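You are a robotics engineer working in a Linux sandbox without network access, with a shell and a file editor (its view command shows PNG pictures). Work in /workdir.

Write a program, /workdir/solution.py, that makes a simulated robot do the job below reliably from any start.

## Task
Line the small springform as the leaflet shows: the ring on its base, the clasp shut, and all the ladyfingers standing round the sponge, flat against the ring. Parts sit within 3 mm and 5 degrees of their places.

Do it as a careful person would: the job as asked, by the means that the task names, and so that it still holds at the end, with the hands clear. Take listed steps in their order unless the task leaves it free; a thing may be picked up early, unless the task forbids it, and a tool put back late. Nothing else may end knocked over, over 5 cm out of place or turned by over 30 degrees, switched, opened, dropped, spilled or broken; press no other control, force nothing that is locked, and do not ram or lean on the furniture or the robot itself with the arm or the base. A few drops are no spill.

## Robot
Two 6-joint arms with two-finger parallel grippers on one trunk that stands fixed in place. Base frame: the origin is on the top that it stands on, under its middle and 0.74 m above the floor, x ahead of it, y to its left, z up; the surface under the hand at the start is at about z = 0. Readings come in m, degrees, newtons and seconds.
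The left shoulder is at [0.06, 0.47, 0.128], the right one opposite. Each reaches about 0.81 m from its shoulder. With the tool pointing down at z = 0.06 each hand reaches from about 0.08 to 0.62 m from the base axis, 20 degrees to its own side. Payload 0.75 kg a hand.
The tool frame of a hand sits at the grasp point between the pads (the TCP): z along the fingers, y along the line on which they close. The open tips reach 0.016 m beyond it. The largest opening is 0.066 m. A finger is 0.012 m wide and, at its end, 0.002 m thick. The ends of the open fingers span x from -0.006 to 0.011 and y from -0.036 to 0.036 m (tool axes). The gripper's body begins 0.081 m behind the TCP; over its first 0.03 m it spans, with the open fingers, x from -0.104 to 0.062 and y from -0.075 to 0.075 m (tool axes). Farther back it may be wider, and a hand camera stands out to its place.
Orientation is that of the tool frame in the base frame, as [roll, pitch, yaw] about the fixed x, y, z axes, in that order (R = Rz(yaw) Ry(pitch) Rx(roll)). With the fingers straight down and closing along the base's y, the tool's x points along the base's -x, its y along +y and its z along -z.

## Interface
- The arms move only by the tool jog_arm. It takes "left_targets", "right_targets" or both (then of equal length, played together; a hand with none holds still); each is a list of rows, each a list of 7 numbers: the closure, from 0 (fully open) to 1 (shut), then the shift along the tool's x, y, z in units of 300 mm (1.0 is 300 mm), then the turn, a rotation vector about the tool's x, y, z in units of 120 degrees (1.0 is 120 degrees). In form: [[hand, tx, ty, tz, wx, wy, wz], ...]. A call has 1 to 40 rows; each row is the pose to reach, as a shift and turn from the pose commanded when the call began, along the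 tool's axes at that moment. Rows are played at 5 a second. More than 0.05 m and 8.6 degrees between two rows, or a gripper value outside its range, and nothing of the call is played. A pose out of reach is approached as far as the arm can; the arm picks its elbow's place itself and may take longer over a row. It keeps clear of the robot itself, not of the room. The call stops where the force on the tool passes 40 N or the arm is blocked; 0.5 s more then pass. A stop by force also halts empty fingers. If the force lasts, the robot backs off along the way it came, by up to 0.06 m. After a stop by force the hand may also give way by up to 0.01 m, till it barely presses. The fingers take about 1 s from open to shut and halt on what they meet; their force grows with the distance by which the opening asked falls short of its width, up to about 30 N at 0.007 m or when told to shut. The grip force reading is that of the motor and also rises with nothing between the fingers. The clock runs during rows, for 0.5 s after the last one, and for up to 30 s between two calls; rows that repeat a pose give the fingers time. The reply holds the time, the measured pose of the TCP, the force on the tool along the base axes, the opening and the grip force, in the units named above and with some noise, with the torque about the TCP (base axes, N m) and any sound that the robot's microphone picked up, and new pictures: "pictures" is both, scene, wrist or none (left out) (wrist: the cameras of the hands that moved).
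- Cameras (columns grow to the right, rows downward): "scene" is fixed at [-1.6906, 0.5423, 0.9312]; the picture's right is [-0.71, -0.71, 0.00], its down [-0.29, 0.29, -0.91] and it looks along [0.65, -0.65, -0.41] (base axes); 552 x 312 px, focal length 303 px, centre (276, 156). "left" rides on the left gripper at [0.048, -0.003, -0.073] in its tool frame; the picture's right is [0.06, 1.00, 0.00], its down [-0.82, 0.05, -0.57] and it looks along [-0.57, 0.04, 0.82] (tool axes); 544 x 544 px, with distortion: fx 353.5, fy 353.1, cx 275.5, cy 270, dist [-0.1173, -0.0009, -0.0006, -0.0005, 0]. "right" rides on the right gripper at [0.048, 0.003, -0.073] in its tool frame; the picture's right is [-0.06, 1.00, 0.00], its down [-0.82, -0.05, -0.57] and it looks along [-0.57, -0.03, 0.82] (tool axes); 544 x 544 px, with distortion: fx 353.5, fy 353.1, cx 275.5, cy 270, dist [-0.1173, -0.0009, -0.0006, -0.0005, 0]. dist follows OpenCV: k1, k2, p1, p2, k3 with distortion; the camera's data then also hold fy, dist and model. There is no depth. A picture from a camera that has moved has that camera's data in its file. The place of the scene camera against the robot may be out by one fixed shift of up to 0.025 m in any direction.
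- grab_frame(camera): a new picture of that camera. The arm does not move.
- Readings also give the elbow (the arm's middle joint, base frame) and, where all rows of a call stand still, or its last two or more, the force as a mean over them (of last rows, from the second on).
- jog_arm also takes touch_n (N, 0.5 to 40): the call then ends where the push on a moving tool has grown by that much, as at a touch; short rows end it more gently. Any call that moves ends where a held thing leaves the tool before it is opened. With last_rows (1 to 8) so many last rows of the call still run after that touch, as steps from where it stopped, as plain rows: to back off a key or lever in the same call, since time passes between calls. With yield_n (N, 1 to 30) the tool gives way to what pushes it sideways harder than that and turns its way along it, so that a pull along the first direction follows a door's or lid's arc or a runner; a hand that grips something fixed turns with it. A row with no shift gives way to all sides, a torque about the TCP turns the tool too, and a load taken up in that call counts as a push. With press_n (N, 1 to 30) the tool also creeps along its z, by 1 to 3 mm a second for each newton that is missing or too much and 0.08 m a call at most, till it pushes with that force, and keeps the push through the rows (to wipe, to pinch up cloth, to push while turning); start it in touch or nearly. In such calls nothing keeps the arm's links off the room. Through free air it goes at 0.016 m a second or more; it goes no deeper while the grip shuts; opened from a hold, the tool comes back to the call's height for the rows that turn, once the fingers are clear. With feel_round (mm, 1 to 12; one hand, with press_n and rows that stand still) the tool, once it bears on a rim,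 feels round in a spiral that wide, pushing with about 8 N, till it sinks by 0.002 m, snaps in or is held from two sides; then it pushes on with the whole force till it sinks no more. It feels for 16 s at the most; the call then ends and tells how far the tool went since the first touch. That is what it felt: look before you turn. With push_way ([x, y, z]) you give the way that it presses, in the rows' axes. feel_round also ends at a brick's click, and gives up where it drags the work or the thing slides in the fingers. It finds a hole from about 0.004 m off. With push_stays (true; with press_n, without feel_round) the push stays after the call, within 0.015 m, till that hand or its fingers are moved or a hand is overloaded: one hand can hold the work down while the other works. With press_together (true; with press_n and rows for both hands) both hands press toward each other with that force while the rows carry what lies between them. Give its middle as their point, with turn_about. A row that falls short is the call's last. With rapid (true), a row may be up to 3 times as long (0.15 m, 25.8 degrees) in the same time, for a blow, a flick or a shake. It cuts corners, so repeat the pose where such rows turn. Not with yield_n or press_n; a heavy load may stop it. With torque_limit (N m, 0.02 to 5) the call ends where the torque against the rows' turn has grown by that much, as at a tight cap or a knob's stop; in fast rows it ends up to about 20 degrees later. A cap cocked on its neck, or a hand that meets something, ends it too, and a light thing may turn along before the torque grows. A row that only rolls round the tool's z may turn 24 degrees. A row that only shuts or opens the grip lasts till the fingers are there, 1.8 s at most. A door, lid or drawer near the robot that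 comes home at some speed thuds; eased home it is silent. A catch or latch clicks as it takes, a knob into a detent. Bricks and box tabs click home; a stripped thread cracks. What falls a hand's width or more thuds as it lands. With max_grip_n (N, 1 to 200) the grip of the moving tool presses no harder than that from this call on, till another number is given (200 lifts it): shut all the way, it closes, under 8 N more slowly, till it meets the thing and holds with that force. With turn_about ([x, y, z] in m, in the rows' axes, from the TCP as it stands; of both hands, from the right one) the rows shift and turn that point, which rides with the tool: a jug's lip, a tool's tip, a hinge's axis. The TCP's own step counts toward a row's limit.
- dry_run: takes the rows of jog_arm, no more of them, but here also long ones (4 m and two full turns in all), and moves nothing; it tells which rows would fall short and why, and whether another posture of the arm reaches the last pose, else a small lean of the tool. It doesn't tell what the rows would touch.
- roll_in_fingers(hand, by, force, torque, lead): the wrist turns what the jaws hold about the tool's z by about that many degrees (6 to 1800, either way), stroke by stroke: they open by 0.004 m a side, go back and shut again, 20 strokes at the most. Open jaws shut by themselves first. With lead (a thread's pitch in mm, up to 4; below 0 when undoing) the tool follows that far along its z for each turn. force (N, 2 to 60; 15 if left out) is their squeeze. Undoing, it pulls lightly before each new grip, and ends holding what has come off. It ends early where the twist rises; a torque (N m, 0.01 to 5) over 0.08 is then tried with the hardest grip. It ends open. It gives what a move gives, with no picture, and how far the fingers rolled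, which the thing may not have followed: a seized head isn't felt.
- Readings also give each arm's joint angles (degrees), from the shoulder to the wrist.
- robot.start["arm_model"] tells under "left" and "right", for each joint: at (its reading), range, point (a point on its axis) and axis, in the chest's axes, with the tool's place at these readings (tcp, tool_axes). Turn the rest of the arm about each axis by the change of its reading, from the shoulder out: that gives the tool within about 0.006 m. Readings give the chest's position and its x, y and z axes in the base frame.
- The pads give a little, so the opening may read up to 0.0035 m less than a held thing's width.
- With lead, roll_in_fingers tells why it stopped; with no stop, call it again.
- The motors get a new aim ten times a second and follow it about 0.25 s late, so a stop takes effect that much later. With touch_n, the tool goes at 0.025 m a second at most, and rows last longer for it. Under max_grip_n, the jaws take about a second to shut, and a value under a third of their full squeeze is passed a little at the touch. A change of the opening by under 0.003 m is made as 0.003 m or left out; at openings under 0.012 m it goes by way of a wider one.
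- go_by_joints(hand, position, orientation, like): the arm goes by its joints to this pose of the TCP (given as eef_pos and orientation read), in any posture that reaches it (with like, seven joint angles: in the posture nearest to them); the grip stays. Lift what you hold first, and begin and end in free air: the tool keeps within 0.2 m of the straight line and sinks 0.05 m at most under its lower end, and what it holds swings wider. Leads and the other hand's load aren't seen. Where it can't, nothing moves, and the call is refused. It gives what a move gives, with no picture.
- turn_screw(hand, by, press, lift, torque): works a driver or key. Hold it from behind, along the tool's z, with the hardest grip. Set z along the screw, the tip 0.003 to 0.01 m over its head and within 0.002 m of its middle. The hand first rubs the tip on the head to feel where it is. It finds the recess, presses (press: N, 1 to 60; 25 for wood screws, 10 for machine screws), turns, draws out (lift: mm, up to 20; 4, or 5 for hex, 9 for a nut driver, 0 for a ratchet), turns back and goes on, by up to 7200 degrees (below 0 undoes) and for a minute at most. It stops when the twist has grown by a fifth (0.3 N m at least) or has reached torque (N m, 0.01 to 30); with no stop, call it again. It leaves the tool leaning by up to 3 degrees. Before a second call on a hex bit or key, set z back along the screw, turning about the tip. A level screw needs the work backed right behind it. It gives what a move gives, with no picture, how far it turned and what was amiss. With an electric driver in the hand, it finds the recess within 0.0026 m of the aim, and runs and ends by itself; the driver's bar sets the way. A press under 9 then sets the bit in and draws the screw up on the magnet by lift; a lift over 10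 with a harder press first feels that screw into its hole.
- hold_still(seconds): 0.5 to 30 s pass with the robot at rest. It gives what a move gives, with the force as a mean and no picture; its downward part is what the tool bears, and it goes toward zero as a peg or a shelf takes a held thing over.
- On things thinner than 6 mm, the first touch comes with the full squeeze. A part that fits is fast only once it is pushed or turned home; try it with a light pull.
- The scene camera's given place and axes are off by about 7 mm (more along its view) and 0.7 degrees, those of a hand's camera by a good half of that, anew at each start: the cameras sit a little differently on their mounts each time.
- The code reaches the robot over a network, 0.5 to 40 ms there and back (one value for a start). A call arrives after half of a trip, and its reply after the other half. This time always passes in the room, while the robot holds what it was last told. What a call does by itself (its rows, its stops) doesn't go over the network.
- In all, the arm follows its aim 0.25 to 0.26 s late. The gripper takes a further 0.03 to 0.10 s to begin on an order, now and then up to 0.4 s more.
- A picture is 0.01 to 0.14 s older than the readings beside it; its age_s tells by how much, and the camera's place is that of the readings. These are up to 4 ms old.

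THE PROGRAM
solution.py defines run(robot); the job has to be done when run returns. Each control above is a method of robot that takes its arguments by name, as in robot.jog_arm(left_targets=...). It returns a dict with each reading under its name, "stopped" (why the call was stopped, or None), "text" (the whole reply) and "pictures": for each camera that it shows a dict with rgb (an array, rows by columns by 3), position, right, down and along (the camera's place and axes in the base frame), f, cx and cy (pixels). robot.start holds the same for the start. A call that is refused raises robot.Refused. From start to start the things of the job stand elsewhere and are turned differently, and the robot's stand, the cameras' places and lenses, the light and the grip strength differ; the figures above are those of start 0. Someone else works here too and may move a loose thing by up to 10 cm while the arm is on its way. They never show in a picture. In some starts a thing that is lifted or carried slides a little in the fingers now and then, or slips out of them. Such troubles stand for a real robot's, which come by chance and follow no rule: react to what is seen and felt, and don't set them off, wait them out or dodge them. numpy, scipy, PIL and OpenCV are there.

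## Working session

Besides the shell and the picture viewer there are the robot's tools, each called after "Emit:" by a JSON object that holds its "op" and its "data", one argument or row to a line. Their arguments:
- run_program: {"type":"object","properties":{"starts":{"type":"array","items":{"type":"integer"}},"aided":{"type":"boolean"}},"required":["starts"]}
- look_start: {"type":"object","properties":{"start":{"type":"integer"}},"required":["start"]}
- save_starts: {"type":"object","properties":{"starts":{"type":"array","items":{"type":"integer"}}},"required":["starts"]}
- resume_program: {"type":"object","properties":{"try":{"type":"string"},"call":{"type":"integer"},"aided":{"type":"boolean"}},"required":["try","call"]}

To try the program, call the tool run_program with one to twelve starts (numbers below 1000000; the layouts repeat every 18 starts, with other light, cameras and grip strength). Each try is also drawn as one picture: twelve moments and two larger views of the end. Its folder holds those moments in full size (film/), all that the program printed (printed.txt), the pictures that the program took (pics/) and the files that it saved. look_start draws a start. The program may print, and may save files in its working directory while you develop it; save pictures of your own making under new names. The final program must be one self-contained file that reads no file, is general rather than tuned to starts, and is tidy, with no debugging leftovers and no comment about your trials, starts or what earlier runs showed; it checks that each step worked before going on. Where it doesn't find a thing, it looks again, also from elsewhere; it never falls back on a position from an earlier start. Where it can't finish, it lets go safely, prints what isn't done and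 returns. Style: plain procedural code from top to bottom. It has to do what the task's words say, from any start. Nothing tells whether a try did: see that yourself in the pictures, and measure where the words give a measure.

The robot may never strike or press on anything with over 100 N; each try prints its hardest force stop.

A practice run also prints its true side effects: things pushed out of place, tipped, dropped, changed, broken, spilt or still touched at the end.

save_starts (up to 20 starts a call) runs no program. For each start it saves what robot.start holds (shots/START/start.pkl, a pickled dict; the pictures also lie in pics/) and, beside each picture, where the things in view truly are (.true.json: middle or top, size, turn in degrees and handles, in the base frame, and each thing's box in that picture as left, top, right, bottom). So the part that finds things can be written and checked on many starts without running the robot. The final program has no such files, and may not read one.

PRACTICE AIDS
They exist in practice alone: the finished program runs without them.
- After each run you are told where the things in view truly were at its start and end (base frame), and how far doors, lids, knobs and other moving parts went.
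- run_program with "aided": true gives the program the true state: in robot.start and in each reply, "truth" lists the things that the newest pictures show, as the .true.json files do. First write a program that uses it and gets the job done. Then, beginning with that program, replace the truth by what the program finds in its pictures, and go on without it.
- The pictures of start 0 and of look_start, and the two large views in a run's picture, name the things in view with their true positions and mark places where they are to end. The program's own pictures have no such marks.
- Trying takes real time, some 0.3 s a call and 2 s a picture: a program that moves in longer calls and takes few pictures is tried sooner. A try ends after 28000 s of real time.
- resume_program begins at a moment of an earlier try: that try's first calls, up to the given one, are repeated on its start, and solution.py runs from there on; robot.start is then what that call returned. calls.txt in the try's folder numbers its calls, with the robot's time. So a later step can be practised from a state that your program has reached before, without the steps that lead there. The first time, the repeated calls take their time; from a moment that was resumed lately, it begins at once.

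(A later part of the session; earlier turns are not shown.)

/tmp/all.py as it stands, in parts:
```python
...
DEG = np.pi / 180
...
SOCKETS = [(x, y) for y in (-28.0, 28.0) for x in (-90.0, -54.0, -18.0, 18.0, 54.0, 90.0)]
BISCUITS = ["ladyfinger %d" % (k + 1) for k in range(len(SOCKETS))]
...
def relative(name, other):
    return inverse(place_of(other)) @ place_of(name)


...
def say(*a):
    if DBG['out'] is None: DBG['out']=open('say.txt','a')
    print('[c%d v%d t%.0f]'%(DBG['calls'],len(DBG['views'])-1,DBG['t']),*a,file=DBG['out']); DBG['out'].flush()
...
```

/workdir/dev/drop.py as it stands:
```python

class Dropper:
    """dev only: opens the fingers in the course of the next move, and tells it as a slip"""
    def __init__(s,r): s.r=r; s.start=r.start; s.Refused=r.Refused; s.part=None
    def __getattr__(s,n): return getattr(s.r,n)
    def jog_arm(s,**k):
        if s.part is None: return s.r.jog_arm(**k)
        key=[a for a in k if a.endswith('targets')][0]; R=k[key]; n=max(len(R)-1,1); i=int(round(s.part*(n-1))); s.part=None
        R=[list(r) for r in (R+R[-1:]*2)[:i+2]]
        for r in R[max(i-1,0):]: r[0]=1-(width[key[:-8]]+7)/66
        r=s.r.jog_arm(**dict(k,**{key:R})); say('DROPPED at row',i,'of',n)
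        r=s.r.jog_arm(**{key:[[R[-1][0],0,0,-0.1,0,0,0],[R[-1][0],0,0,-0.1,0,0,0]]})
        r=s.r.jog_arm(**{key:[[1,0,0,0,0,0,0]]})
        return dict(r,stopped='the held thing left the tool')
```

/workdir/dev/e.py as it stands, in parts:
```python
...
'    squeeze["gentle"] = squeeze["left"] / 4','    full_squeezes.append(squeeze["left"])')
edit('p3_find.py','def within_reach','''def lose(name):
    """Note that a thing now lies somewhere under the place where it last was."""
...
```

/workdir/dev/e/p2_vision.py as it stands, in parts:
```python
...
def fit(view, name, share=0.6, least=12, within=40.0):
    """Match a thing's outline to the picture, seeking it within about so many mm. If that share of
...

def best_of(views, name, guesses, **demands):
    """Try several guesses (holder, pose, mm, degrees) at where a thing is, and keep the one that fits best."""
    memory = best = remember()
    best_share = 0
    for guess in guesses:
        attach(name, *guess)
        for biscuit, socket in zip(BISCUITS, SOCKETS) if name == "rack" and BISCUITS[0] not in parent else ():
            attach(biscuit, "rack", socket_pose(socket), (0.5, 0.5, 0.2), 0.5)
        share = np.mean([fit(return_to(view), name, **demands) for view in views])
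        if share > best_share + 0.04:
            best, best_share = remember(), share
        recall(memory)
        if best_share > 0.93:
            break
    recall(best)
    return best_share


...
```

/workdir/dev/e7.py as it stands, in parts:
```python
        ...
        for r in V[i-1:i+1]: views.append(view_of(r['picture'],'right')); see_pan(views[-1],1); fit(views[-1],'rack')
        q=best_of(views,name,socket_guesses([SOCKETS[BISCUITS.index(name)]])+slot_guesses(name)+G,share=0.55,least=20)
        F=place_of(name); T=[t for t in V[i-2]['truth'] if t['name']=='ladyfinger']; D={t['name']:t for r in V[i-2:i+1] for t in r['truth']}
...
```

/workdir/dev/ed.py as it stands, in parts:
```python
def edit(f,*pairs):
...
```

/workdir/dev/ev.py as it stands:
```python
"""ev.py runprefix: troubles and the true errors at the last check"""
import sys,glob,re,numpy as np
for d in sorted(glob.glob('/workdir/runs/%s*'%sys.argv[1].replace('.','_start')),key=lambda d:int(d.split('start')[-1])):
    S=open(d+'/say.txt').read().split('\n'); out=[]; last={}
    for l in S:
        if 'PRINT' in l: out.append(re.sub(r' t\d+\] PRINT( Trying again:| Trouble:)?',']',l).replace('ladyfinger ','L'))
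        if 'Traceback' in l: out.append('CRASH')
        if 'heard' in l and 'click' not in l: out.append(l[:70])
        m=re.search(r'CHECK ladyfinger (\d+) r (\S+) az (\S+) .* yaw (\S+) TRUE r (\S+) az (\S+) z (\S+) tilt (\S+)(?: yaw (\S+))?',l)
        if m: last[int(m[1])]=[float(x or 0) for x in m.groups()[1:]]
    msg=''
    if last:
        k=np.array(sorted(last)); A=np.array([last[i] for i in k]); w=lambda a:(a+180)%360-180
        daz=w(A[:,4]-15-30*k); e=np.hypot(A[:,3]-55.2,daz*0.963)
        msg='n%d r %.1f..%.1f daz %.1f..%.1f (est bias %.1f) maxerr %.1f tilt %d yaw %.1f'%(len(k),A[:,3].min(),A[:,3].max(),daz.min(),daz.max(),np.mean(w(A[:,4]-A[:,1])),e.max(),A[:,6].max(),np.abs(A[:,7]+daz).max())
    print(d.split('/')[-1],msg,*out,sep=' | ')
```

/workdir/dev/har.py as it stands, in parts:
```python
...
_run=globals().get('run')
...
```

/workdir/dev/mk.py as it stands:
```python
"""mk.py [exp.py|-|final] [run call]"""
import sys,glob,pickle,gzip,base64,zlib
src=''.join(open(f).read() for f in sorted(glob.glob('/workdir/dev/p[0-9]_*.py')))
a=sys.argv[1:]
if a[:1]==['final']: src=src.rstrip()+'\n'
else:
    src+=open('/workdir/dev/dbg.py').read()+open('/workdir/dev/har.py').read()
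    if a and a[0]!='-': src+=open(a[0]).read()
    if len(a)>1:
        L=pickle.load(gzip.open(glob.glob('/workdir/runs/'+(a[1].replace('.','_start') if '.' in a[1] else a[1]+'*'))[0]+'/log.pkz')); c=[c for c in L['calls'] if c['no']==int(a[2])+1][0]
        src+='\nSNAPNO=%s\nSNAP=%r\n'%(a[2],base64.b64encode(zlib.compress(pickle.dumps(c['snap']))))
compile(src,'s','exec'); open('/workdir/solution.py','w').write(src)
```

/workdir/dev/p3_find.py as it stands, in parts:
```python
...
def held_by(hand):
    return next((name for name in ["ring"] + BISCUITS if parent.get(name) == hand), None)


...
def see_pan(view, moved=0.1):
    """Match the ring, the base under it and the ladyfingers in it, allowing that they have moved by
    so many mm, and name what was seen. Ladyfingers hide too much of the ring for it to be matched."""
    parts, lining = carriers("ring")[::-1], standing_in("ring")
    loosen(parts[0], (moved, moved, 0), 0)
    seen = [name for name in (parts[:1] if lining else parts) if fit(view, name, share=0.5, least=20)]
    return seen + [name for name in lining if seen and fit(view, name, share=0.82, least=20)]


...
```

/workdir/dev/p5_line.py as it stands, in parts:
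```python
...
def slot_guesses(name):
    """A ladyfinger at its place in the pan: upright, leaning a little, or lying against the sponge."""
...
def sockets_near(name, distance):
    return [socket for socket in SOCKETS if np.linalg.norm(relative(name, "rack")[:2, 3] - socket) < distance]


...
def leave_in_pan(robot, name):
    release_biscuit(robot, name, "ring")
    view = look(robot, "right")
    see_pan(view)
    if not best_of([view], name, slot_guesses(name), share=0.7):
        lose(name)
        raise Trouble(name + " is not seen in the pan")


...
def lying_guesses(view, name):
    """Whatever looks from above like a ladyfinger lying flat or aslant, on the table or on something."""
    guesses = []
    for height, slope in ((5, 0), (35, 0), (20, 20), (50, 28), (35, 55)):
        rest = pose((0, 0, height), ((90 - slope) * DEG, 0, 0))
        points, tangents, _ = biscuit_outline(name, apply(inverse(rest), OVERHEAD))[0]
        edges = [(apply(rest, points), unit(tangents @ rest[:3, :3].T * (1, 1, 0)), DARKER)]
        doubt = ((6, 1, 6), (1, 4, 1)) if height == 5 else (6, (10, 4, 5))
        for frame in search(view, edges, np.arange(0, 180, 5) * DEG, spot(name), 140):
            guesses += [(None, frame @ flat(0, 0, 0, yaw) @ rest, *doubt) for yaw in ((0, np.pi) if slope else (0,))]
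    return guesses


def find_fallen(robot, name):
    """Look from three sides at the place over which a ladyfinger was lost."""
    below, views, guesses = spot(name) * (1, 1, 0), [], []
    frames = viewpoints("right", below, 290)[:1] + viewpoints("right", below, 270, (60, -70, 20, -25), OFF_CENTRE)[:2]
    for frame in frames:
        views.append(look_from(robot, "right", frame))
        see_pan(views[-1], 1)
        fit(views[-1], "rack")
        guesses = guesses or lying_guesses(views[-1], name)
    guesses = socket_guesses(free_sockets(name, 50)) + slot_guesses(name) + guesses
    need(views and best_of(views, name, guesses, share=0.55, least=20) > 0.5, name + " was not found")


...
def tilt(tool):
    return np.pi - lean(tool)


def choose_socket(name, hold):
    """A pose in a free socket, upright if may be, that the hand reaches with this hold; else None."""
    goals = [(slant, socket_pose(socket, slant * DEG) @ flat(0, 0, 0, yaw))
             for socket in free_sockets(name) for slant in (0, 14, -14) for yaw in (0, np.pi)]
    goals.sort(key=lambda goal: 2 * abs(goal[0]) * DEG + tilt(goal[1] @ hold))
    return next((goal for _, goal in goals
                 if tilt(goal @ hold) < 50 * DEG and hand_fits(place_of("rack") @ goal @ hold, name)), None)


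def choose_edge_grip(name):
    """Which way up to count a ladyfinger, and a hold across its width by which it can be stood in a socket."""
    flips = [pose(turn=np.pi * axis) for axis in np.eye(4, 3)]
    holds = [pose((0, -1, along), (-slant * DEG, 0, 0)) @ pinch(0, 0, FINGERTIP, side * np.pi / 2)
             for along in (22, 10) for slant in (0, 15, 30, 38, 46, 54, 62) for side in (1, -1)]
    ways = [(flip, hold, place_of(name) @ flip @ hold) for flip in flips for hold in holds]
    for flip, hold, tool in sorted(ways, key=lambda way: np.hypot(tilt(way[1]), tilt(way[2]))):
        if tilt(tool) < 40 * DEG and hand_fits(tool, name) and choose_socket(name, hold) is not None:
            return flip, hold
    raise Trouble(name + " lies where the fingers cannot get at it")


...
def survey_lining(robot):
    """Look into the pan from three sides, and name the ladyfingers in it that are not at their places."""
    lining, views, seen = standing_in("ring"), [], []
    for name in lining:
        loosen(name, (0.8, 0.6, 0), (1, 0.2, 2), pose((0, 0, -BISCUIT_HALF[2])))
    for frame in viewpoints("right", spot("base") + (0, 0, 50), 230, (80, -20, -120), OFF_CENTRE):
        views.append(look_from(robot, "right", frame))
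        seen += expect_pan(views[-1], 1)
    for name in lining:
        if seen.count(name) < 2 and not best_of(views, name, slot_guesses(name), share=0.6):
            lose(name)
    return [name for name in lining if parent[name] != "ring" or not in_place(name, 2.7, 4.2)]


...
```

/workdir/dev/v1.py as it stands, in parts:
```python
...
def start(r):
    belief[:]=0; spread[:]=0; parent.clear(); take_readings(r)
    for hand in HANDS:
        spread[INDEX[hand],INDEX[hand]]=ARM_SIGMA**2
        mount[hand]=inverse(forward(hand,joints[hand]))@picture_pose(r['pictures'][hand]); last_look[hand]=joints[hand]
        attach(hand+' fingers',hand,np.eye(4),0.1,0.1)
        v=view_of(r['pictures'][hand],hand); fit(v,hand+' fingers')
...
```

```bash
cd /workdir/dev; python3 - <<'E'
from ed import edit
edit('p3_find.py','''    seen = [name for name in (parts[:1] if lining else parts) if fit(view, name, share=0.5, least=20)]
''','''    if lining or held_by("right"):
        parts = parts[:1]
    seen = [name for name in parts if fit(view, name, share=0.5, least=20)]
''')
edit('p2_vision.py','def best_of(views, name, guesses, **demands):','def best_of(views, name, guesses, enough=0.93, **demands):','if best_share > 0.93:','if best_share > enough:')
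edit('p5_line.py','best_of([view], name, slot_guesses(name), share=0.7)','best_of([view], name, slot_guesses(name), 0.8, share=0.7)',
'best_of(views, name, slot_guesses(name), share=0.6)','best_of(views, name, slot_guesses(name), 0.78, share=0.6)',
'doubt = ((6, 1, 6), (1, 4, 1))','doubt = ((6, 0.3, 6), (0.5, 4, 0.5))',
'best_of(views, name, guesses, share=0.55, least=20)','best_of(views, name, guesses, 0.85, share=0.55, least=20)',
'tilt(tool) < 40 * DEG and','tilt(tool) < 55 * DEG and',
'''    return [socket for socket in SOCKETS if np.linalg.norm(relative(name, "rack")[:2, 3] - socket) < distance]
''','''    """The sockets within this distance of a ladyfinger, the nearest first."""
    distances = np.linalg.norm(relative(name, "rack")[:2, 3] - SOCKETS, axis=1)
    return [SOCKETS[k] for k in np.argsort(distances) if distances[k] < distance]
''',
'goals.sort(key=lambda goal: 2 * abs(goal[0]) * DEG + tilt(goal[1] @ hold))','goals.sort(key=lambda goal: round(2 * abs(goal[0]) + tilt(goal[1] @ hold) / DEG))')
edit('e7.py','+G,share','+G,0.85,share')
E
export OMP_NUM_THREADS=1 OPENBLAS_NUM_THREADS=1; (python3 e7.py 031.25 > /tmp/a.txt 2>&1) & python3 e7.py 031.32 031.33 2>&1 | cut -c1-130; wait; cut -c1-130 /tmp/a.txt
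```

```text
031.32 34 1 st 0 q 1.00 rack z 51 lean 17 true 0.051 17 err [-1. -0.  0.] roll 6 dist 8 3s
      plan: slant 15 pick tilt 6 cam -1 socket [-90. -28.] lean 0 0.0s
031.32 40 2 st 1 q 0.66 None z 30 lean 91 true 0.052 0 err [30. 20. 22.] roll -2 dist 141 6s
      NO PLAN [ 338. -172.] pan 187 rack [-49.  -8.] 0.0s
031.32 46 3 st 2 q 0.77 ring z 50 lean 20 true 0.048 19 err [ 1. -0. -2.] roll 9 dist 8 6s
031.32 51 4 st 0 q 1.00 rack z 51 lean 16 true 0.051 16 err [1. 1. 0.] roll -3 dist 8 3s
      plan: slant 15 pick tilt 3 cam -1 socket [ 18. -28.] lean 0 0.0s
031.32 57 5 st 1 q 0.92 None z 5 lean 90 true 0.005 90 err [-1.  1.  0.] roll -0 dist 63 4s
      NO PLAN [ 306. -242.] pan 214 rack [ -1. -69.] 0.0s
031.32 63 6 st 2 q 0.88 None z 48 lean 62 true 0.051 62 err [ 1. -2.  3.] roll -2 dist 3 4s
      plan: slant 54 pick tilt 8 cam +1 socket [-83. -28.] lean 14 0.1s
031.32 68 7 st 0 q 0.96 rack z 51 lean 16 true 0.051 16 err [-0. -0.  0.] roll -1 dist 10 3s
      plan: slant 15 pick tilt 1 cam -1 socket [-90.  28.] lean 0 0.0s
031.32 74 8 st 1 q 0.87 None z 5 lean 90 true 0.005 90 err [-2. -1.  0.] roll -1 dist 43 4s
      plan: slant 54 pick tilt 36 cam -1 socket [ 25. -28.] lean 14 0.1s
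031.32 80 9 st 2 q 0.92 None z 48 lean 61 true 0.051 62 err [ 1. -2.  3.] roll -0 dist 4 4s
      NO PLAN [142. -41.] pan 45 rack [-253. -126.] 0.0s
031.32 85 10 st 0 q 1.00 rack z 52 lean 0 true 0.052 0 err [-1.  1.  0.] roll 0 dist 3 3s
031.32 91 11 st 1 q 0.86 None z 5 lean 90 true 0.005 90 err [-0.  1.  0.] roll 1 dist 69 3s
      NO PLAN [ 237. -190.] pan 136 rack [ -78. -110.] 0.1s
031.32 97 12 st 2 q 0.74 None z 36 lean 84 true 0.051 62 err [ 4. -4. 15.] roll -0 dist 74 4s
      plan: slant 54 pick tilt 30 cam -1 socket [-97. -28.] lean 14 0.0s
031.33 35 1 st 2 q 0.86 ring z 48 lean 19 true 0.048 20 err [ 2.  3. -0.] roll -3 dist 10 4s
031.33 40 2 st 0 q 0.93 rack z 52 lean 0 true 0.052 0 err [-1. -3.  0.] roll -0 dist 1 3s
031.33 45 3 st 1 q 0.99 rack z 52 lean 0 true 0.052 0 err [-4. -2.  0.] roll -0 dist 2 3s
031.33 51 4 st 2 q 0.76 None z 48 lean 62 true 0.051 63 err [4. 1. 3.] roll -1 dist 1 6s
      plan: slant 30 pick tilt 32 cam -1 socket [-90. -28.] lean 0 0.0s
031.33 56 5 st 0 q 0.97 rack z 51 lean 17 true 0.051 17 err [-6. -2.  0.] roll -6 dist 8 3s
      plan: slant 15 pick tilt 6 cam -1 socket [ 54. -28.] lean 0 0.0s
031.33 62 6 st 1 q 0.89 None z 5 lean 90 true 0.005 90 err [-3.  2.  0.] roll -0 dist 34 3s
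      NO PLAN [ 216. -199.] pan 143 rack [ -7. -97.] 0.0s
031.33 67 7 st 2 q 0.33 ring z 48 lean 15 true 0.051 63 err [ 54. -31.   3.] roll 6 dist 6 6s
031.33 72 8 st 0 q 0.90 rack z 52 lean 0 true 0.052 1 err [-2. -6.  0.] roll 0 dist 1 3s
031.33 78 9 st 1 q 0.90 None z 7 lean 80 true 0.005 90 err [-2.  2. -2.] roll -9 dist 77 6s
      plan: slant 46 pick tilt 35 cam -1 socket [ 18. -28.] lean 0 0.0s
031.33 84 10 st 2 q 0.80 None z 35 lean 66 true 0.024 120 err [  7.  -2. -11.] roll 1 dist 132 6s
      plan: slant 30 pick tilt 36 cam -1 socket [-90. -28.] lean 0 0.0s
031.33 89 11 st 0 q 0.99 rack z 51 lean 15 true 0.051 15 err [-8. -4.  0.] roll 2 dist 5 3s
      plan: slant 0 pick tilt 15 cam +1 socket [54. 28.] lean 0 0.0s
031.33 95 12 st 1 q 0.87 None z 8 lean 76 true 0.012 103 err [-4.  2.  4.] roll 4 dist 86 4s
      plan: slant 62 pick tilt 14 cam -1 socket [ 11. -28.] lean 14 0.0s
031.25 41 1 st 0 q 0.96 rack z 51 lean 16 true 0.051 15 err [-2.  2.  0.] roll 2 dist 7 3s
      plan: slant 15 pick tilt 2 cam -1 socket [-90. -28.] lean 0 0.0s
031.25 47 2 st 1 q 0.90 None z -0 lean 91 true 0.005 90 err [-0. -0.  5.] roll 10 dist 36 5s
      NO PLAN [ 201. -146.] pan 80 rack [ -11. -117.] 0.0s
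031.25 53 3 st 2 q 0.86 None z 5 lean 90 true 0.005 90 err [ 1. -0.  0.] roll 0 dist 59 4s
      NO PLAN [ 201. -146.] pan 79 rack [ -13. -117.] 0.0s
031.25 58 4 st 0 q 0.96 rack z 52 lean 0 true 0.052 0 err [-1.  1.  0.] roll 0 dist 2 3s
031.25 64 5 st 1 q 0.89 None z 5 lean 90 true 0.005 90 err [0. 2. 0.] roll 0 dist 88 4s
      NO PLAN [ 219. -235.] pan 170 rack [ 63. -69.] 0.0s
031.25 70 7 st 0 q 0.94 rack z 52 lean 0 true 0.052 0 err [-0.  1.  0.] roll 0 dist 3 3s
031.25 76 8 st 1 q 0.80 None z 42 lean 59 true 0.046 109 err [-1. -0.  4.] roll 9 dist 46 6s
      NO PLAN [214. -60.] pan 33 rack [ -99. -137.] 0.0s
031.25 82 9 st 2 q 0.86 None z 45 lean 65 true 0.051 64 err [ 0. -2.  6.] roll 8 dist 29 5s
      NO PLAN [162. -24.] pan 47 rack [-113. -198.] 0.1s
031.25 87 10 st 0 q 0.98 rack z 51 lean 15 true 0.051 15 err [-0.  1.  0.] roll 2 dist 9 3s
      plan: slant 15 pick tilt 2 cam -1 socket [18. 28.] lean 0 0.0s
031.25 93 11 st 1 q 0.77 None z 50 lean 18 true 0.051 16 err [0. 1. 1.] roll 3 dist 65 6s
      plan: slant 15 pick tilt 4 cam +1 socket [ 54. -28.] lean 0 0.0s
031.25 99 12 st 2 q 0.87 None z 13 lean 90 true 0.005 90 err [ 1. -0. -8.] roll 5 dist 127 3s
      NO PLAN [ 216. -231.] pan 168 rack [ 60. -71.] 0.0s
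```

```bash
cd /workdir/dev; cat drop.py > x13.py; cat >> x13.py <<'E'
def experiment(robot):
    robot=Dropper(robot); seed=int(abs(robot.start['right_eef_pos'][0])*1e4); rng=np.random.default_rng(seed); G=globals()
    plan={'ring':int(rng.integers(0,3))}; plan.update({BISCUITS[k]:s for k,s in zip(rng.permutation(12),PLAN)}); say('PLAN',plan)
    count={}; _m=G['move']
    def move(r,hand,goal,*a,**k):
        n=held_by(hand)
        if n in plan:
            count[n]=count.get(n,-1)+1
            if count[n]==plan[n]: robot.part=rng.uniform(.3,1); say('PRINT DROP',n,plan.pop(n),'%.1f'%robot.part)
        _m(r,hand,goal,*a,**k)
    G['move']=move; _run(robot)
PLAN=(0,0,0,2)
E
python3 mk.py x13.py
```

```text
(no output)
```

Emit:
{"op": "run_program", "data": {
  "starts": [41,42,43,44,45,46],
  "aided": true
}}

```text
start 41: the program ran to its end; ended at 630 s after 482 calls; force stops 0; side effects: none; picture: runs/033_start41/film.png
truly, at the start (base frame, m): small pan base middle [0.262, -0.031, 0.015], turned 37.0 degrees; small pan ring middle [0.249, 0.296, 0.026], turned -135.0 degrees; ladyfinger middle [0.337, -0.393, 0.052], turned 171.0 degrees; ladyfinger middle [0.342, -0.358, 0.052], turned 171.0 degrees; ladyfinger middle [0.348, -0.322, 0.052], turned 171.0 degrees; ladyfinger middle [0.353, -0.287, 0.052], turned 171.0 degrees; ladyfinger middle [0.359, -0.251, 0.052], turned 171.0 degrees; ladyfinger middle [0.364, -0.216, 0.052], turned 171.0 degrees; ladyfinger middle [0.281, -0.385, 0.052], turned 171.0 degrees; ladyfinger middle [0.287, -0.349, 0.052], turned 171.0 degrees; ladyfinger middle [0.292, -0.314, 0.052], turned 171.0 degrees; ladyfinger middle [0.298, -0.278, 0.052], turned 171.0 degrees; ladyfinger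 middle [0.303, -0.243, 0.052], turned 171.0 degrees; ladyfinger middle [0.309, -0.207, 0.052], turned 171.0 degrees; striped tea towel middle [0.37, -0.53, 0.023], its own corners [[0.37, -0.562, 0.001], [0.48, -0.47, 0.009], [0.367, -0.475, 0.039], [0.214, -0.619, 0.001]], 21% lying open; biscuit rack middle [0.323, -0.3, 0.015], turned -99.0 degrees
truly, at the end (base frame, m): small pan base middle [0.206, -0.084, 0.015], turned 40.0 degrees; small pan ring middle [0.206, -0.084, 0.029], turned -135.0 degrees; ladyfinger middle [0.179, -0.131, 0.049], turned -30.0 degrees; ladyfinger middle [0.158, -0.112, 0.049], turned 121.0 degrees; ladyfinger middle [0.151, -0.085, 0.049], turned -91.0 degrees; ladyfinger middle [0.158, -0.057, 0.049], turned -120.0 degrees; ladyfinger middle [0.179, -0.037, 0.049], turned -150.0 degrees; ladyfinger middle [0.205, -0.03, 0.049], turned 180.0 degrees; ladyfinger middle [0.233, -0.036, 0.049], turned 149.0 degrees; ladyfinger middle [0.253, -0.056, 0.049], turned 119.0 degrees; ladyfinger middle [0.261, -0.082, 0.049], turned -90.0 degrees; ladyfinger middle [0.253, -0.112, 0.049], turned -120.0 degrees; ladyfinger middle [0.233, -0.131, 0.049], turned -150.0 degrees; ladyfinger middle [0.206, -0.139, 0.049], turned -176.0 degrees; small pan clasp middle [0.166, -0.025, 0.031], turned to 0.0 degrees (shut 0.0, open 90.0); biscuit rack middle [0.318, -0.306, 0.015], turned -98.0 degrees
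truly, parts that move: small pan clasp turns from 0 (shut) to 90 (open) degrees: 90 at the start, -0 to 90 on the way, 0 at the end; cream bakery box lid flap turns from 90 (shut) to 0 (open) degrees: 0 at the start, 0 to 0 on the way, 0 at the end; cream bakery box lid turns from 90 (shut) to 0 (open) degrees: 0 at the start, 0 to 0 on the way, 0 at the end; cream bakery box right lid wing turns from 90 (shut) to 0 (open) degrees: 0 at the start, 0 to 0 on the way, 0 at the end; cream bakery box back wall turns from 90 (shut) to 0 (open) degrees: -0 at the start, -0 to -0 on the way, -0 at the end; cream bakery box right side turns from 90 (shut) to 0 (open) degrees: 0 at the start, 0 to 0 on the way, 0 at the end; cream bakery box left side turns from 90 (shut) to 0 (open) degrees: 0 at the start, 0 to 0 on the way, 0 at the end
Trouble: the left arm was stopped: the held thing left the tool
Trouble: the right arm was stopped: the held thing left the tool
Trouble: the right arm was stopped: the held thing left the tool
Trouble: the right arm was stopped: the held thing left the tool
Trouble: the right arm was stopped: the held thing left the tool
The springform is lined.

start 42: the program ran to its end; ended at 640 s after 506 calls; force stops 0; side effects: none; picture: runs/033_start42/film.png
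truly, at the start (base frame, m): small pan base middle [0.326, 0.104, 0.015], turned -21.0 degrees; small pan ring middle [0.351, 0.382, 0.026], turned -109.0 degrees; ladyfinger middle [0.321, -0.296, 0.052], turned 177.0 degrees; ladyfinger middle [0.323, -0.26, 0.052], turned 177.0 degrees; ladyfinger middle [0.325, -0.224, 0.052], turned 177.0 degrees; ladyfinger middle [0.327, -0.188, 0.052], turned 177.0 degrees; ladyfinger middle [0.329, -0.152, 0.052], turned 177.0 degrees; ladyfinger middle [0.331, -0.116, 0.052], turned 177.0 degrees; ladyfinger middle [0.265, -0.292, 0.052], turned 177.0 degrees; ladyfinger middle [0.267, -0.256, 0.052], turned 177.0 degrees; ladyfinger middle [0.269, -0.221, 0.052], turned 177.0 degrees; ladyfinger middle [0.271, -0.185, 0.052], turned 177.0 degrees; ladyfinger middle [0.273, -0.149, 0.052], turned 177.0 degrees; ladyfinger middle [0.275, -0.113, 0.052], turned 177.0 degrees; striped tea towel middle [0.37, -0.43, 0.023], its own corners [[0.37, -0.462, 0.001], [0.48, -0.37, 0.009], [0.367, -0.375, 0.039], [0.214, -0.519, 0.001]], 21% lying open; biscuit rack middle [0.298, -0.204, 0.015], turned -93.0 degrees
truly, at the end (base frame, m): small pan base middle [0.152, -0.089, 0.015], turned -22.0 degrees; small pan ring middle [0.152, -0.089, 0.029], turned -122.0 degrees; ladyfinger middle [0.136, -0.141, 0.049], turned 163.0 degrees; ladyfinger middle [0.112, -0.125, 0.049], turned 132.0 degrees; ladyfinger middle [0.098, -0.102, 0.049], turned 102.0 degrees; ladyfinger middle [0.099, -0.073, 0.049], turned -108.0 degrees; ladyfinger middle [0.115, -0.049, 0.049], turned -138.0 degrees; ladyfinger middle [0.14, -0.035, 0.049], turned -168.0 degrees; ladyfinger middle [0.168, -0.036, 0.049], turned -18.0 degrees; ladyfinger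 middle [0.192, -0.051, 0.049], turned 132.0 degrees; ladyfinger middle [0.205, -0.078, 0.049], turned 102.0 degrees; ladyfinger middle [0.204, -0.106, 0.049], turned -109.0 degrees; ladyfinger middle [0.19, -0.128, 0.049], turned -137.0 degrees; ladyfinger middle [0.163, -0.143, 0.049], turned -166.0 degrees; small pan clasp middle [0.1, -0.041, 0.031], turned to 0.0 degrees (shut 0.0, open 90.0); biscuit rack middle [0.292, -0.213, 0.015], turned -93.0 degrees
truly, parts that move: small pan clasp turns from 0 (shut) to 90 (open) degrees: 90 at the start, -0 to 90 on the way, 0 at the end
Trouble: the left arm was stopped: the held thing left the tool
Trouble: the right arm was stopped: the held thing left the tool
Trouble: the right arm was stopped: the held thing left the tool
Trouble: the right arm was stopped: the held thing left the tool
Trouble: the right arm was stopped: the held thing left the tool
The springform is lined.

start 43: the program ran to its end; ended at 92 s after 70 calls; force stops 0; side effects: none; picture: runs/033_start43/film.png
truly, at the start (base frame, m): small pan base middle [0.342, 0.083, 0.015], turned 179.0 degrees; small pan ring middle [0.221, 0.352, 0.026], turned -40.0 degrees; ladyfinger middle [0.291, -0.291, 0.052], turned 159.0 degrees; ladyfinger middle [0.304, -0.258, 0.052], turned 159.0 degrees; ladyfinger middle [0.317, -0.224, 0.052], turned 159.0 degrees; ladyfinger middle [0.33, -0.191, 0.052], turned 159.0 degrees; ladyfinger middle [0.343, -0.157, 0.052], turned 159.0 degrees; ladyfinger middle [0.356, -0.124, 0.052], turned 159.0 degrees; ladyfinger middle [0.239, -0.271, 0.052], turned 159.0 degrees; ladyfinger middle [0.252, -0.238, 0.052], turned 159.0 degrees; ladyfinger middle [0.264, -0.204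, 0.052], turned 159.0 degrees; ladyfinger middle [0.277, -0.171, 0.052], turned 159.0 degrees; ladyfinger middle [0.29, -0.137, 0.052], turned 159.0 degrees; ladyfinger middle [0.303, -0.103, 0.052], turned 159.0 degrees; striped tea towel middle [0.37, -0.43, 0.023], its own corners [[0.37, -0.462, 0.001], [0.48, -0.37, 0.009], [0.367, -0.375, 0.039], [0.214, -0.519, 0.001]], 21% lying open; biscuit rack middle [0.297, -0.197, 0.015], turned -111.0 degrees
truly, at the end (base frame, m): small pan base middle [0.343, 0.082, 0.015], turned 179.0 degrees; small pan ring middle [0.286, 0.174, 0.041], turned -80.0 degrees; ladyfinger middle [0.291, -0.291, 0.052], turned 159.0 degrees; ladyfinger middle [0.304, -0.258, 0.052], turned 159.0 degrees; ladyfinger middle [0.317, -0.224, 0.052], turned 159.0 degrees; ladyfinger middle [0.33, -0.191, 0.052], turned 159.0 degrees; ladyfinger middle [0.343, -0.157, 0.052], turned 159.0 degrees; ladyfinger middle [0.356, -0.124, 0.052], turned 159.0 degrees; ladyfinger middle [0.239, -0.271, 0.052], turned 159.0 degrees; ladyfinger middle [0.252, -0.238, 0.052], turned 159.0 degrees; ladyfinger middle [0.264, -0.204, 0.052], turned 159.0 degrees; ladyfinger middle [0.277, -0.171, 0.052], turned 159.0 degrees; ladyfinger middle [0.29, -0.137, 0.052], turned 159.0 degrees; ladyfinger middle [0.303, -0.103, 0.052], turned 159.0 degrees; small pan clasp middle [0.197, 0.143, 0.037], turned to 89.9 degrees (shut 0.0, open 90.0); striped tea towel middle [0.37, -0.43, 0.023], its own corners [[0.37, -0.462, 0.001], [0.48, -0.37, 0.009], [0.367, -0.375, 0.039], [0.214, -0.519, 0.001]], 21% lying open
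truly, parts that move: small pan clasp turns from 0 (shut) to 90 (open) degrees: 90 at the start, 89.9 to 90 on the way, 89.9 at the end
Trouble: the ring has been moved
Trouble: the left arm was stopped: the held thing left the tool
Trouble: the ring was not found
Trouble: the ring was not found
Trouble: the ring was not found
Trouble: the ring was not found
Not done: the ring is not on the base, its clasp is open and the pan is not lined.

start 44: the program ran to its end; ended at 100 s after 70 calls; force stops 0; side effects: none; picture: runs/033_start44/film.png
truly, at the start (base frame, m): small pan base middle [0.317, 0.089, 0.015], turned -138.0 degrees; small pan ring middle [0.27, 0.395, 0.026], turned -74.0 degrees; ladyfinger middle [0.362, -0.295, 0.052], turned -172.0 degrees; ladyfinger middle [0.357, -0.259, 0.052], turned -172.0 degrees; ladyfinger middle [0.352, -0.224, 0.052], turned -172.0 degrees; ladyfinger middle [0.346, -0.188, 0.052], turned -172.0 degrees; ladyfinger middle [0.341, -0.152, 0.052], turned -172.0 degrees; ladyfinger middle [0.336, -0.117, 0.052], turned -172.0 degrees; ladyfinger middle [0.307, -0.303, 0.052], turned -172.0 degrees; ladyfinger middle [0.302, -0.267, 0.052], turned -172.0 degrees; ladyfinger middle [0.296, -0.232, 0.052], turned -172.0 degrees; ladyfinger middle [0.291, -0.196, 0.052], turned -172.0 degrees; ladyfinger middle [0.286, -0.161, 0.052], turned -172.0 degrees; ladyfinger middle [0.28, -0.125, 0.052], turned -172.0 degrees; biscuit rack middle [0.321, -0.21, 0.015], turned -82.0 degrees; striped tea towel middle [0.37, -0.43, 0.023], its own corners [[0.37, -0.462, 0.001], [0.48, -0.37, 0.009], [0.367, -0.375, 0.039], [0.214, -0.519, 0.001]], 21% lying open
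truly, at the end (base frame, m): small pan base middle [0.317, 0.088, 0.015], turned -138.0 degrees; small pan ring middle [0.298, 0.119, 0.042], turned -101.0 degrees; ladyfinger middle [0.362, -0.295, 0.052], turned -172.0 degrees; ladyfinger middle [0.357, -0.259, 0.052], turned -172.0 degrees; ladyfinger middle [0.352, -0.224, 0.052], turned -172.0 degrees; ladyfinger middle [0.346, -0.188, 0.052], turned -172.0 degrees; ladyfinger middle [0.341, -0.152, 0.052], turned -172.0 degrees; ladyfinger middle [0.336, -0.117, 0.052], turned -172.0 degrees; ladyfinger middle [0.307, -0.303, 0.052], turned -172.0 degrees; ladyfinger middle [0.302, -0.267, 0.052], turned -172.0 degrees; ladyfinger middle [0.296, -0.232, 0.052], turned -172.0 degrees; ladyfinger middle [0.291, -0.196, 0.052], turned -172.0 degrees; ladyfinger middle [0.286, -0.161, 0.052], turned -172.0 degrees; ladyfinger middle [0.28, -0.125, 0.052], turned -172.0 degrees; small pan clasp middle [0.205, 0.121, 0.03], turned to 89.8 degrees (shut 0.0, open 90.0); biscuit rack middle [0.321, -0.21, 0.015], turned -82.0 degrees
truly, parts that move: small pan clasp turns from 0 (shut) to 90 (open) degrees: 90 at the start, 89.8 to 90 on the way, 89.8 at the end
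Trouble: the left arm was stopped: the held thing left the tool
Trouble: the ring was not found
Trouble: the ring was not found
Trouble: the ring was not found
Trouble: the ring is not seen on the base
Trouble: the ring was not found
Not done: the ring is not on the base, its clasp is open and the pan is not lined.

start 45: the program ran to its end; ended at 99 s after 72 calls; force stops 0; side effects: none; picture: runs/033_start45/film.png
truly, at the start (base frame, m): small pan base middle [0.328, 0.117, 0.015], turned -159.0 degrees; small pan ring middle [0.269, 0.321, 0.026], turned -42.0 degrees; ladyfinger middle [0.364, -0.302, 0.052], turned -168.0 degrees; ladyfinger middle [0.356, -0.267, 0.052], turned -168.0 degrees; ladyfinger middle [0.349, -0.232, 0.052], turned -168.0 degrees; ladyfinger middle [0.341, -0.197, 0.052], turned -168.0 degrees; ladyfinger middle [0.334, -0.161, 0.052], turned -168.0 degrees; ladyfinger middle [0.326, -0.126, 0.052], turned -168.0 degrees; ladyfinger middle [0.309, -0.314, 0.052], turned -168.0 degrees; ladyfinger middle [0.302, -0.279, 0.052], turned -168.0 degrees; ladyfinger middle [0.294, -0.243, 0.052], turned -168.0 degrees; ladyfinger middle [0.287, -0.208, 0.052], turned -168.0 degrees; ladyfinger middle [0.279, -0.173, 0.052], turned -168.0 degrees; ladyfinger middle [0.271, -0.138, 0.052], turned -168.0 degrees; biscuit rack middle [0.318, -0.22, 0.015], turned -78.0 degrees; small pan clasp middle [0.217, 0.242, 0.028], turned to 90.0 degrees (shut 0.0, open 90.0)
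truly, at the end (base frame, m): small pan base middle [0.328, 0.117, 0.015], turned -159.0 degrees; small pan ring middle [0.31, 0.146, 0.042], turned -103.0 degrees; ladyfinger middle [0.364, -0.302, 0.052], turned -168.0 degrees; ladyfinger middle [0.356, -0.267, 0.052], turned -168.0 degrees; ladyfinger middle [0.349, -0.232, 0.052], turned -168.0 degrees; ladyfinger middle [0.341, -0.197, 0.052], turned -168.0 degrees; ladyfinger middle [0.334, -0.161, 0.052], turned -168.0 degrees; ladyfinger middle [0.326, -0.126, 0.052], turned -168.0 degrees; ladyfinger middle [0.309, -0.314, 0.052], turned -168.0 degrees; ladyfinger middle [0.302, -0.279, 0.052], turned -168.0 degrees; ladyfinger middle [0.294, -0.243, 0.052], turned -168.0 degrees; ladyfinger middle [0.287, -0.208, 0.052], turned -168.0 degrees; ladyfinger middle [0.279, -0.173, 0.052], turned -168.0 degrees; ladyfinger middle [0.271, -0.138, 0.052], turned -168.0 degrees; small pan clasp middle [0.216, 0.151, 0.03], turned to 89.8 degrees (shut 0.0, open 90.0); biscuit rack middle [0.318, -0.22, 0.015], turned -78.0 degrees
truly, parts that move: small pan clasp turns from 0 (shut) to 90 (open) degrees: 90 at the start, 89.8 to 90 on the way, 89.8 at the end
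Trouble: the left arm was stopped: the held thing left the tool
Trouble: the ring was not found
Trouble: the ring was not found
Trouble: the ring was not found
Trouble: the ring was not found
Trouble: the ring was not found
Not done: the ring is not on the base, its clasp is open and the pan is not lined.

start 46: the program ran to its end; ended at 1109 s after 742 calls; force stops 0; side effects: ladyfinger broken; ladyfinger broken; picture: runs/033_start46/film.png
truly, at the start (base frame, m): small pan base middle [0.33, 0.039, 0.015], turned 64.0 degrees; small pan ring middle [0.36, 0.333, 0.026], turned -45.0 degrees; ladyfinger middle [0.374, -0.299, 0.052], turned -171.0 degrees; ladyfinger middle [0.368, -0.263, 0.052], turned -171.0 degrees; ladyfinger middle [0.363, -0.227, 0.052], turned -171.0 degrees; ladyfinger middle [0.357, -0.192, 0.052], turned -171.0 degrees; ladyfinger middle [0.352, -0.156, 0.052], turned -171.0 degrees; ladyfinger middle [0.346, -0.121, 0.052], turned -171.0 degrees; ladyfinger middle [0.318, -0.307, 0.052], turned -171.0 degrees; ladyfinger middle [0.313, -0.272, 0.052], turned -171.0 degrees; ladyfinger middle [0.307, -0.236, 0.052], turned -171.0 degrees; ladyfinger middle [0.302, -0.201, 0.052], turned -171.0 degrees; ladyfinger middle [0.296, -0.165, 0.052], turned -171.0 degrees; ladyfinger middle [0.291, -0.129, 0.052], turned -171.0 degrees; small pan clasp middle [0.304, 0.257, 0.028], turned to 90.0 degrees (shut 0.0, open 90.0); biscuit rack middle [0.332, -0.214, 0.015], turned -81.0 degrees
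truly, at the end (base frame, m): small pan base middle [0.14, -0.084, 0.015], turned 74.0 degrees; small pan ring middle [0.139, -0.084, 0.029], turned -123.0 degrees; ladyfinger middle [-10.998, 13.301, -60.7], turned -170.0 degrees; ladyfinger middle [-10.998, 15.302, -60.7], turned -169.0 degrees; ladyfinger middle [0.159, -0.031, 0.049], turned 160.0 degrees; ladyfinger middle [0.182, -0.047, 0.049], turned 132.0 degrees; ladyfinger middle [0.189, -0.073, 0.049], turned 101.0 degrees; ladyfinger middle [0.177, -0.124, 0.049], turned -139.0 degrees; biscuit rack middle [0.33, -0.219, 0.015], turned -79.0 degrees; striped tea towel middle [0.37, -0.43, 0.023], its own corners [[0.37, -0.462, 0.001], [0.48, -0.37, 0.009], [0.367, -0.375, 0.039], [0.214, -0.519, 0.001]], 21% lying open; small pan clasp middle [0.088, -0.035, 0.031], turned to 0.0 degrees (shut 0.0, open 90.0); springform leaflet middle [0.598, 0.053, 0.133], turned -90.0 degrees
truly, parts that move: small pan clasp turns from 0 (shut) to 90 (open) degrees: 90 at the start, -0 to 90 on the way, 0 at the end; cream bakery box right lid wing turns from 90 (shut) to 0 (open) degrees: 0 at the start, 0 to 0 on the way, 0 at the end; cream bakery box right side turns from 90 (shut) to 0 (open) degrees: 0 at the start, 0 to 0 on the way, 0 at the end
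Trouble: the left arm was stopped: the held thing left the tool
Trouble: the right arm was stopped: the held thing left the tool
Trouble: the right arm was stopped: the held thing left the tool
Trouble: the right arm was stopped: the held thing left the tool
Trouble: ladyfinger 6 is not at its place
Trouble: the right arm was stopped: the held thing left the tool
Trouble: the ladyfinger 10 is not between the fingers
Trouble: ladyfinger 10 lies where the fingers cannot get at it
Trouble: ladyfinger 10 was not found
Trouble: ladyfinger 10 was not found
Trouble: ladyfinger 10 is not where it was
Trouble: the ladyfinger 10 is not between the fingers
Trouble: ladyfinger 11 is not seen in the pan
Trouble: the ladyfinger 12 is not between the fingers
Trouble: ladyfinger 12 was not found
Trouble: ladyfinger 12 is not where it was
Trouble: ladyfinger 12 is not where it was
Trouble: ladyfinger 12 is not where it was
Trouble: ladyfinger 12 is not where it was
Trouble: ladyfinger 10 lies where the fingers cannot get at it
Trouble: ladyfinger 10 is not where it was
Trouble: ladyfinger 10 was not found
Trouble: ladyfinger 10 or its neighbour does not stand upright in the rack
Trouble: ladyfinger 10 was not found
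Trouble: ladyfinger 10 was not found
Trouble: ladyfinger 12 or its neighbour does not stand upright in the rack
Trouble: ladyfinger 12 is not where it was
Trouble: ladyfinger 12 was not found
Trouble: ladyfinger 12 was not found
Trouble: ladyfinger 12 is not where it was
Trouble: ladyfinger 12 is not where it was
Trouble: ladyfinger 12 is not where it was
Trouble: ladyfinger 12 is not where it was
Trouble: ladyfinger 12 is not where it was
Trouble: ladyfinger 12 is not where it was
Trouble: ladyfinger 12 is not where it was
Trouble: ladyfinger 12 is not where it was
Not done: 2 of the ladyfingers are not in the pan.
```

```bash
cd /workdir/dev; python3 ev.py 033 | cut -c1-330; grep -n "not between" ../runs/033_start46/say.txt | cut -c1-80; grep "grip " ../runs/033_start46/say.txt | grep "(0" | cut -c1-110 | head -30
```

```text
033_start41 | n12 r 54.0..55.6 daz -0.8..2.1 (est bias 0.5) maxerr 2.0 tilt 0 yaw 4.0 | [c14 v7] DROP ring 0 0.4 | [c17 v7] the left arm was stopped: the held thing left the tool | [c183 v62] DROP L4 2 0.8 | [c186 v62] the right arm was stopped: the held thing left the tool | [c261 v88] DROP L7 0 0.5 | [c264 v88] the right arm w
033_start42 | n12 r 53.8..55.5 daz -1.5..1.3 (est bias -0.4) maxerr 1.7 tilt 0 yaw 2.0 | [c14 v7] DROP ring 0 0.8 | [c17 v7] the left arm was stopped: the held thing left the tool | [c181 v60] DROP L4 0 0.3 | [c184 v60] the right arm was stopped: the held thing left the tool | [c251 v85] DROP L6 0 0.9 | [c254 v85] the right arm 
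033_start43 |  | [c9 v5] the ring has been moved | [c24 v11] DROP ring 1 0.8 | [c27 v11] the left arm was stopped: the held thing left the tool | [c40 v16] the ring was not found | [c50 v21] the ring was not found | [c60 v26] the ring was not found | [c70 v31] the ring was not found | [c70 v31] Not done: the ring is not on the b
033_start44 |  | [c16 v8] DROP ring 1 0.9 | [c19 v8] the left arm was stopped: the held thing left the tool | [c32 v13] the ring was not found | [c42 v18] the ring was not found | [c52 v23] the ring was not found | [c56 v25] the ring is not seen on the base | [c70 v32] the ring was not found | [c70 v32] Not done: the ring is not
033_start45 |  | [c16 v8] DROP ring 1 0.9 | [c19 v8] the left arm was stopped: the held thing left the tool | [c32 v13] the ring was not found | [c42 v18] the ring was not found | [c52 v23] the ring was not found | [c62 v28] the ring was not found | [c72 v33] the ring was not found | [c72 v33] Not done: the ring is not on the ba
033_start46 | n10 r 50.2..56.3 daz -2.3..0.9 (est bias -0.0) maxerr 5.0 tilt 9 yaw 3.0 | [c18 v9] DROP ring 2 0.8 | [c21 v9] the left arm was stopped: the held thing left the tool | [c129 v42] DROP L1 0 1.0 | [c132 v42] the right arm was stopped: the held thing left the tool | [c189 v61] DROP L2 0 0.9 | [c192 v61] the right arm 
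1014:[c471 v159 t596] PRINT Trouble: the ladyfinger 10 is not between the finger
1447:[c505 v171 t669] PRINT Trouble: the ladyfinger 10 is not between the finger
1770:[c571 v193 t756] PRINT Trouble: the ladyfinger 12 is not between the finger
[c14 v7 t16] grip left (0,) {} w 3.1 f 24.9 F [-1.0, 0.5, 3.1]
[c40 v16 t47] grip left (0,) {} w 3.1 f 24.9 F [-0.2, 2.8, 2.8]
[c84 v29 t100] grip left (0,) {'rows': 6} w 21.1 f 24.9 F [0.8, -0.8, 4.5]
[c104 v36 t131] grip left (0,) {} w 2.4 f 25.4 F [-0.3, 1.3, 3.2]
[c129 v42 t170] grip right (0, 6.225) {} w 9.1 f 7.7 F [-1.5, 0.0, 3.6]
[c148 v47 t200] grip right (0, 6.225) {} w 27.4 f 4.6 F [1.0, 0.2, 4.5]
[c168 v53 t229] grip right (0, 6.225) {} w 9.4 f 5.9 F [-0.3, -0.3, 3.5]
[c189 v61 t252] grip right (0, 6.225) {} w 9.4 f 7.0 F [2.8, 4.9, 5.5]
[c208 v66 t281] grip right (0, 6.225) {} w 27.1 f 6.9 F [1.0, -0.2, 3.2]
[c227 v72 t305] grip right (0, 6.225) {} w 9.1 f 7.8 F [1.5, 4.1, 7.0]
[c253 v82 t332] grip right (0, 6.225) {} w 9.4 f 6.5 F [-0.2, -0.8, 3.4]
[c274 v90 t356] grip right (0, 6.225) {} w 9.1 f 6.5 F [-1.7, 0.9, 3.7]
[c302 v101 t387] grip right (0, 6.225) {} w 9.1 f 6.7 F [-0.2, 1.0, 4.9]
[c326 v107 t426] grip right (0, 6.225) {} w 9.4 f 8.2 F [-3.3, -9.7, 0.4]
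[c347 v115 t447] grip right (0, 6.225) {} w 9.1 f 9.6 F [1.4, 1.2, 4.3]
[c370 v122 t474] grip right (0, 6.225) {} w 9.4 f 7.4 F [-1.9, -0.7, 0.1]
[c381 v126 t486] grip right (0, 6.225) {} w 9.4 f 6.4 F [0.5, 0.4, 4.6]
[c399 v131 t511] grip right (0, 6.225) {} w 9.1 f 8.2 F [-0.1, -0.1, 4.0]
[c420 v139 t536] grip right (0, 6.225) {} w 9.1 f 10.2 F [0.0, 0.1, 3.8]
[c443 v148 t563] grip right (0, 6.225) {} w 9.4 f 6.5 F [1.0, 1.0, 5.2]
[c471 v159 t596] grip right (0, 6.225) {} w 0.0 f 5.7 F [0.2, 1.6, 2.5]
[c505 v171 t669] grip right (0, 6.225) {} w 0.0 f 0.1 F [2.6, -0.1, 2.3]
[c516 v173 t683] grip right (0, 6.225) {} w 9.1 f 7.9 F [1.2, 1.6, 5.8]
[c557 v188 t741] grip right (0, 6.225) {} w 9.1 f 7.7 F [1.1, 5.8, 0.4]
[c571 v193 t756] grip right (0, 6.225) {} w 0.0 f 0.2 F [0.5, 0.4, 2.4]
```

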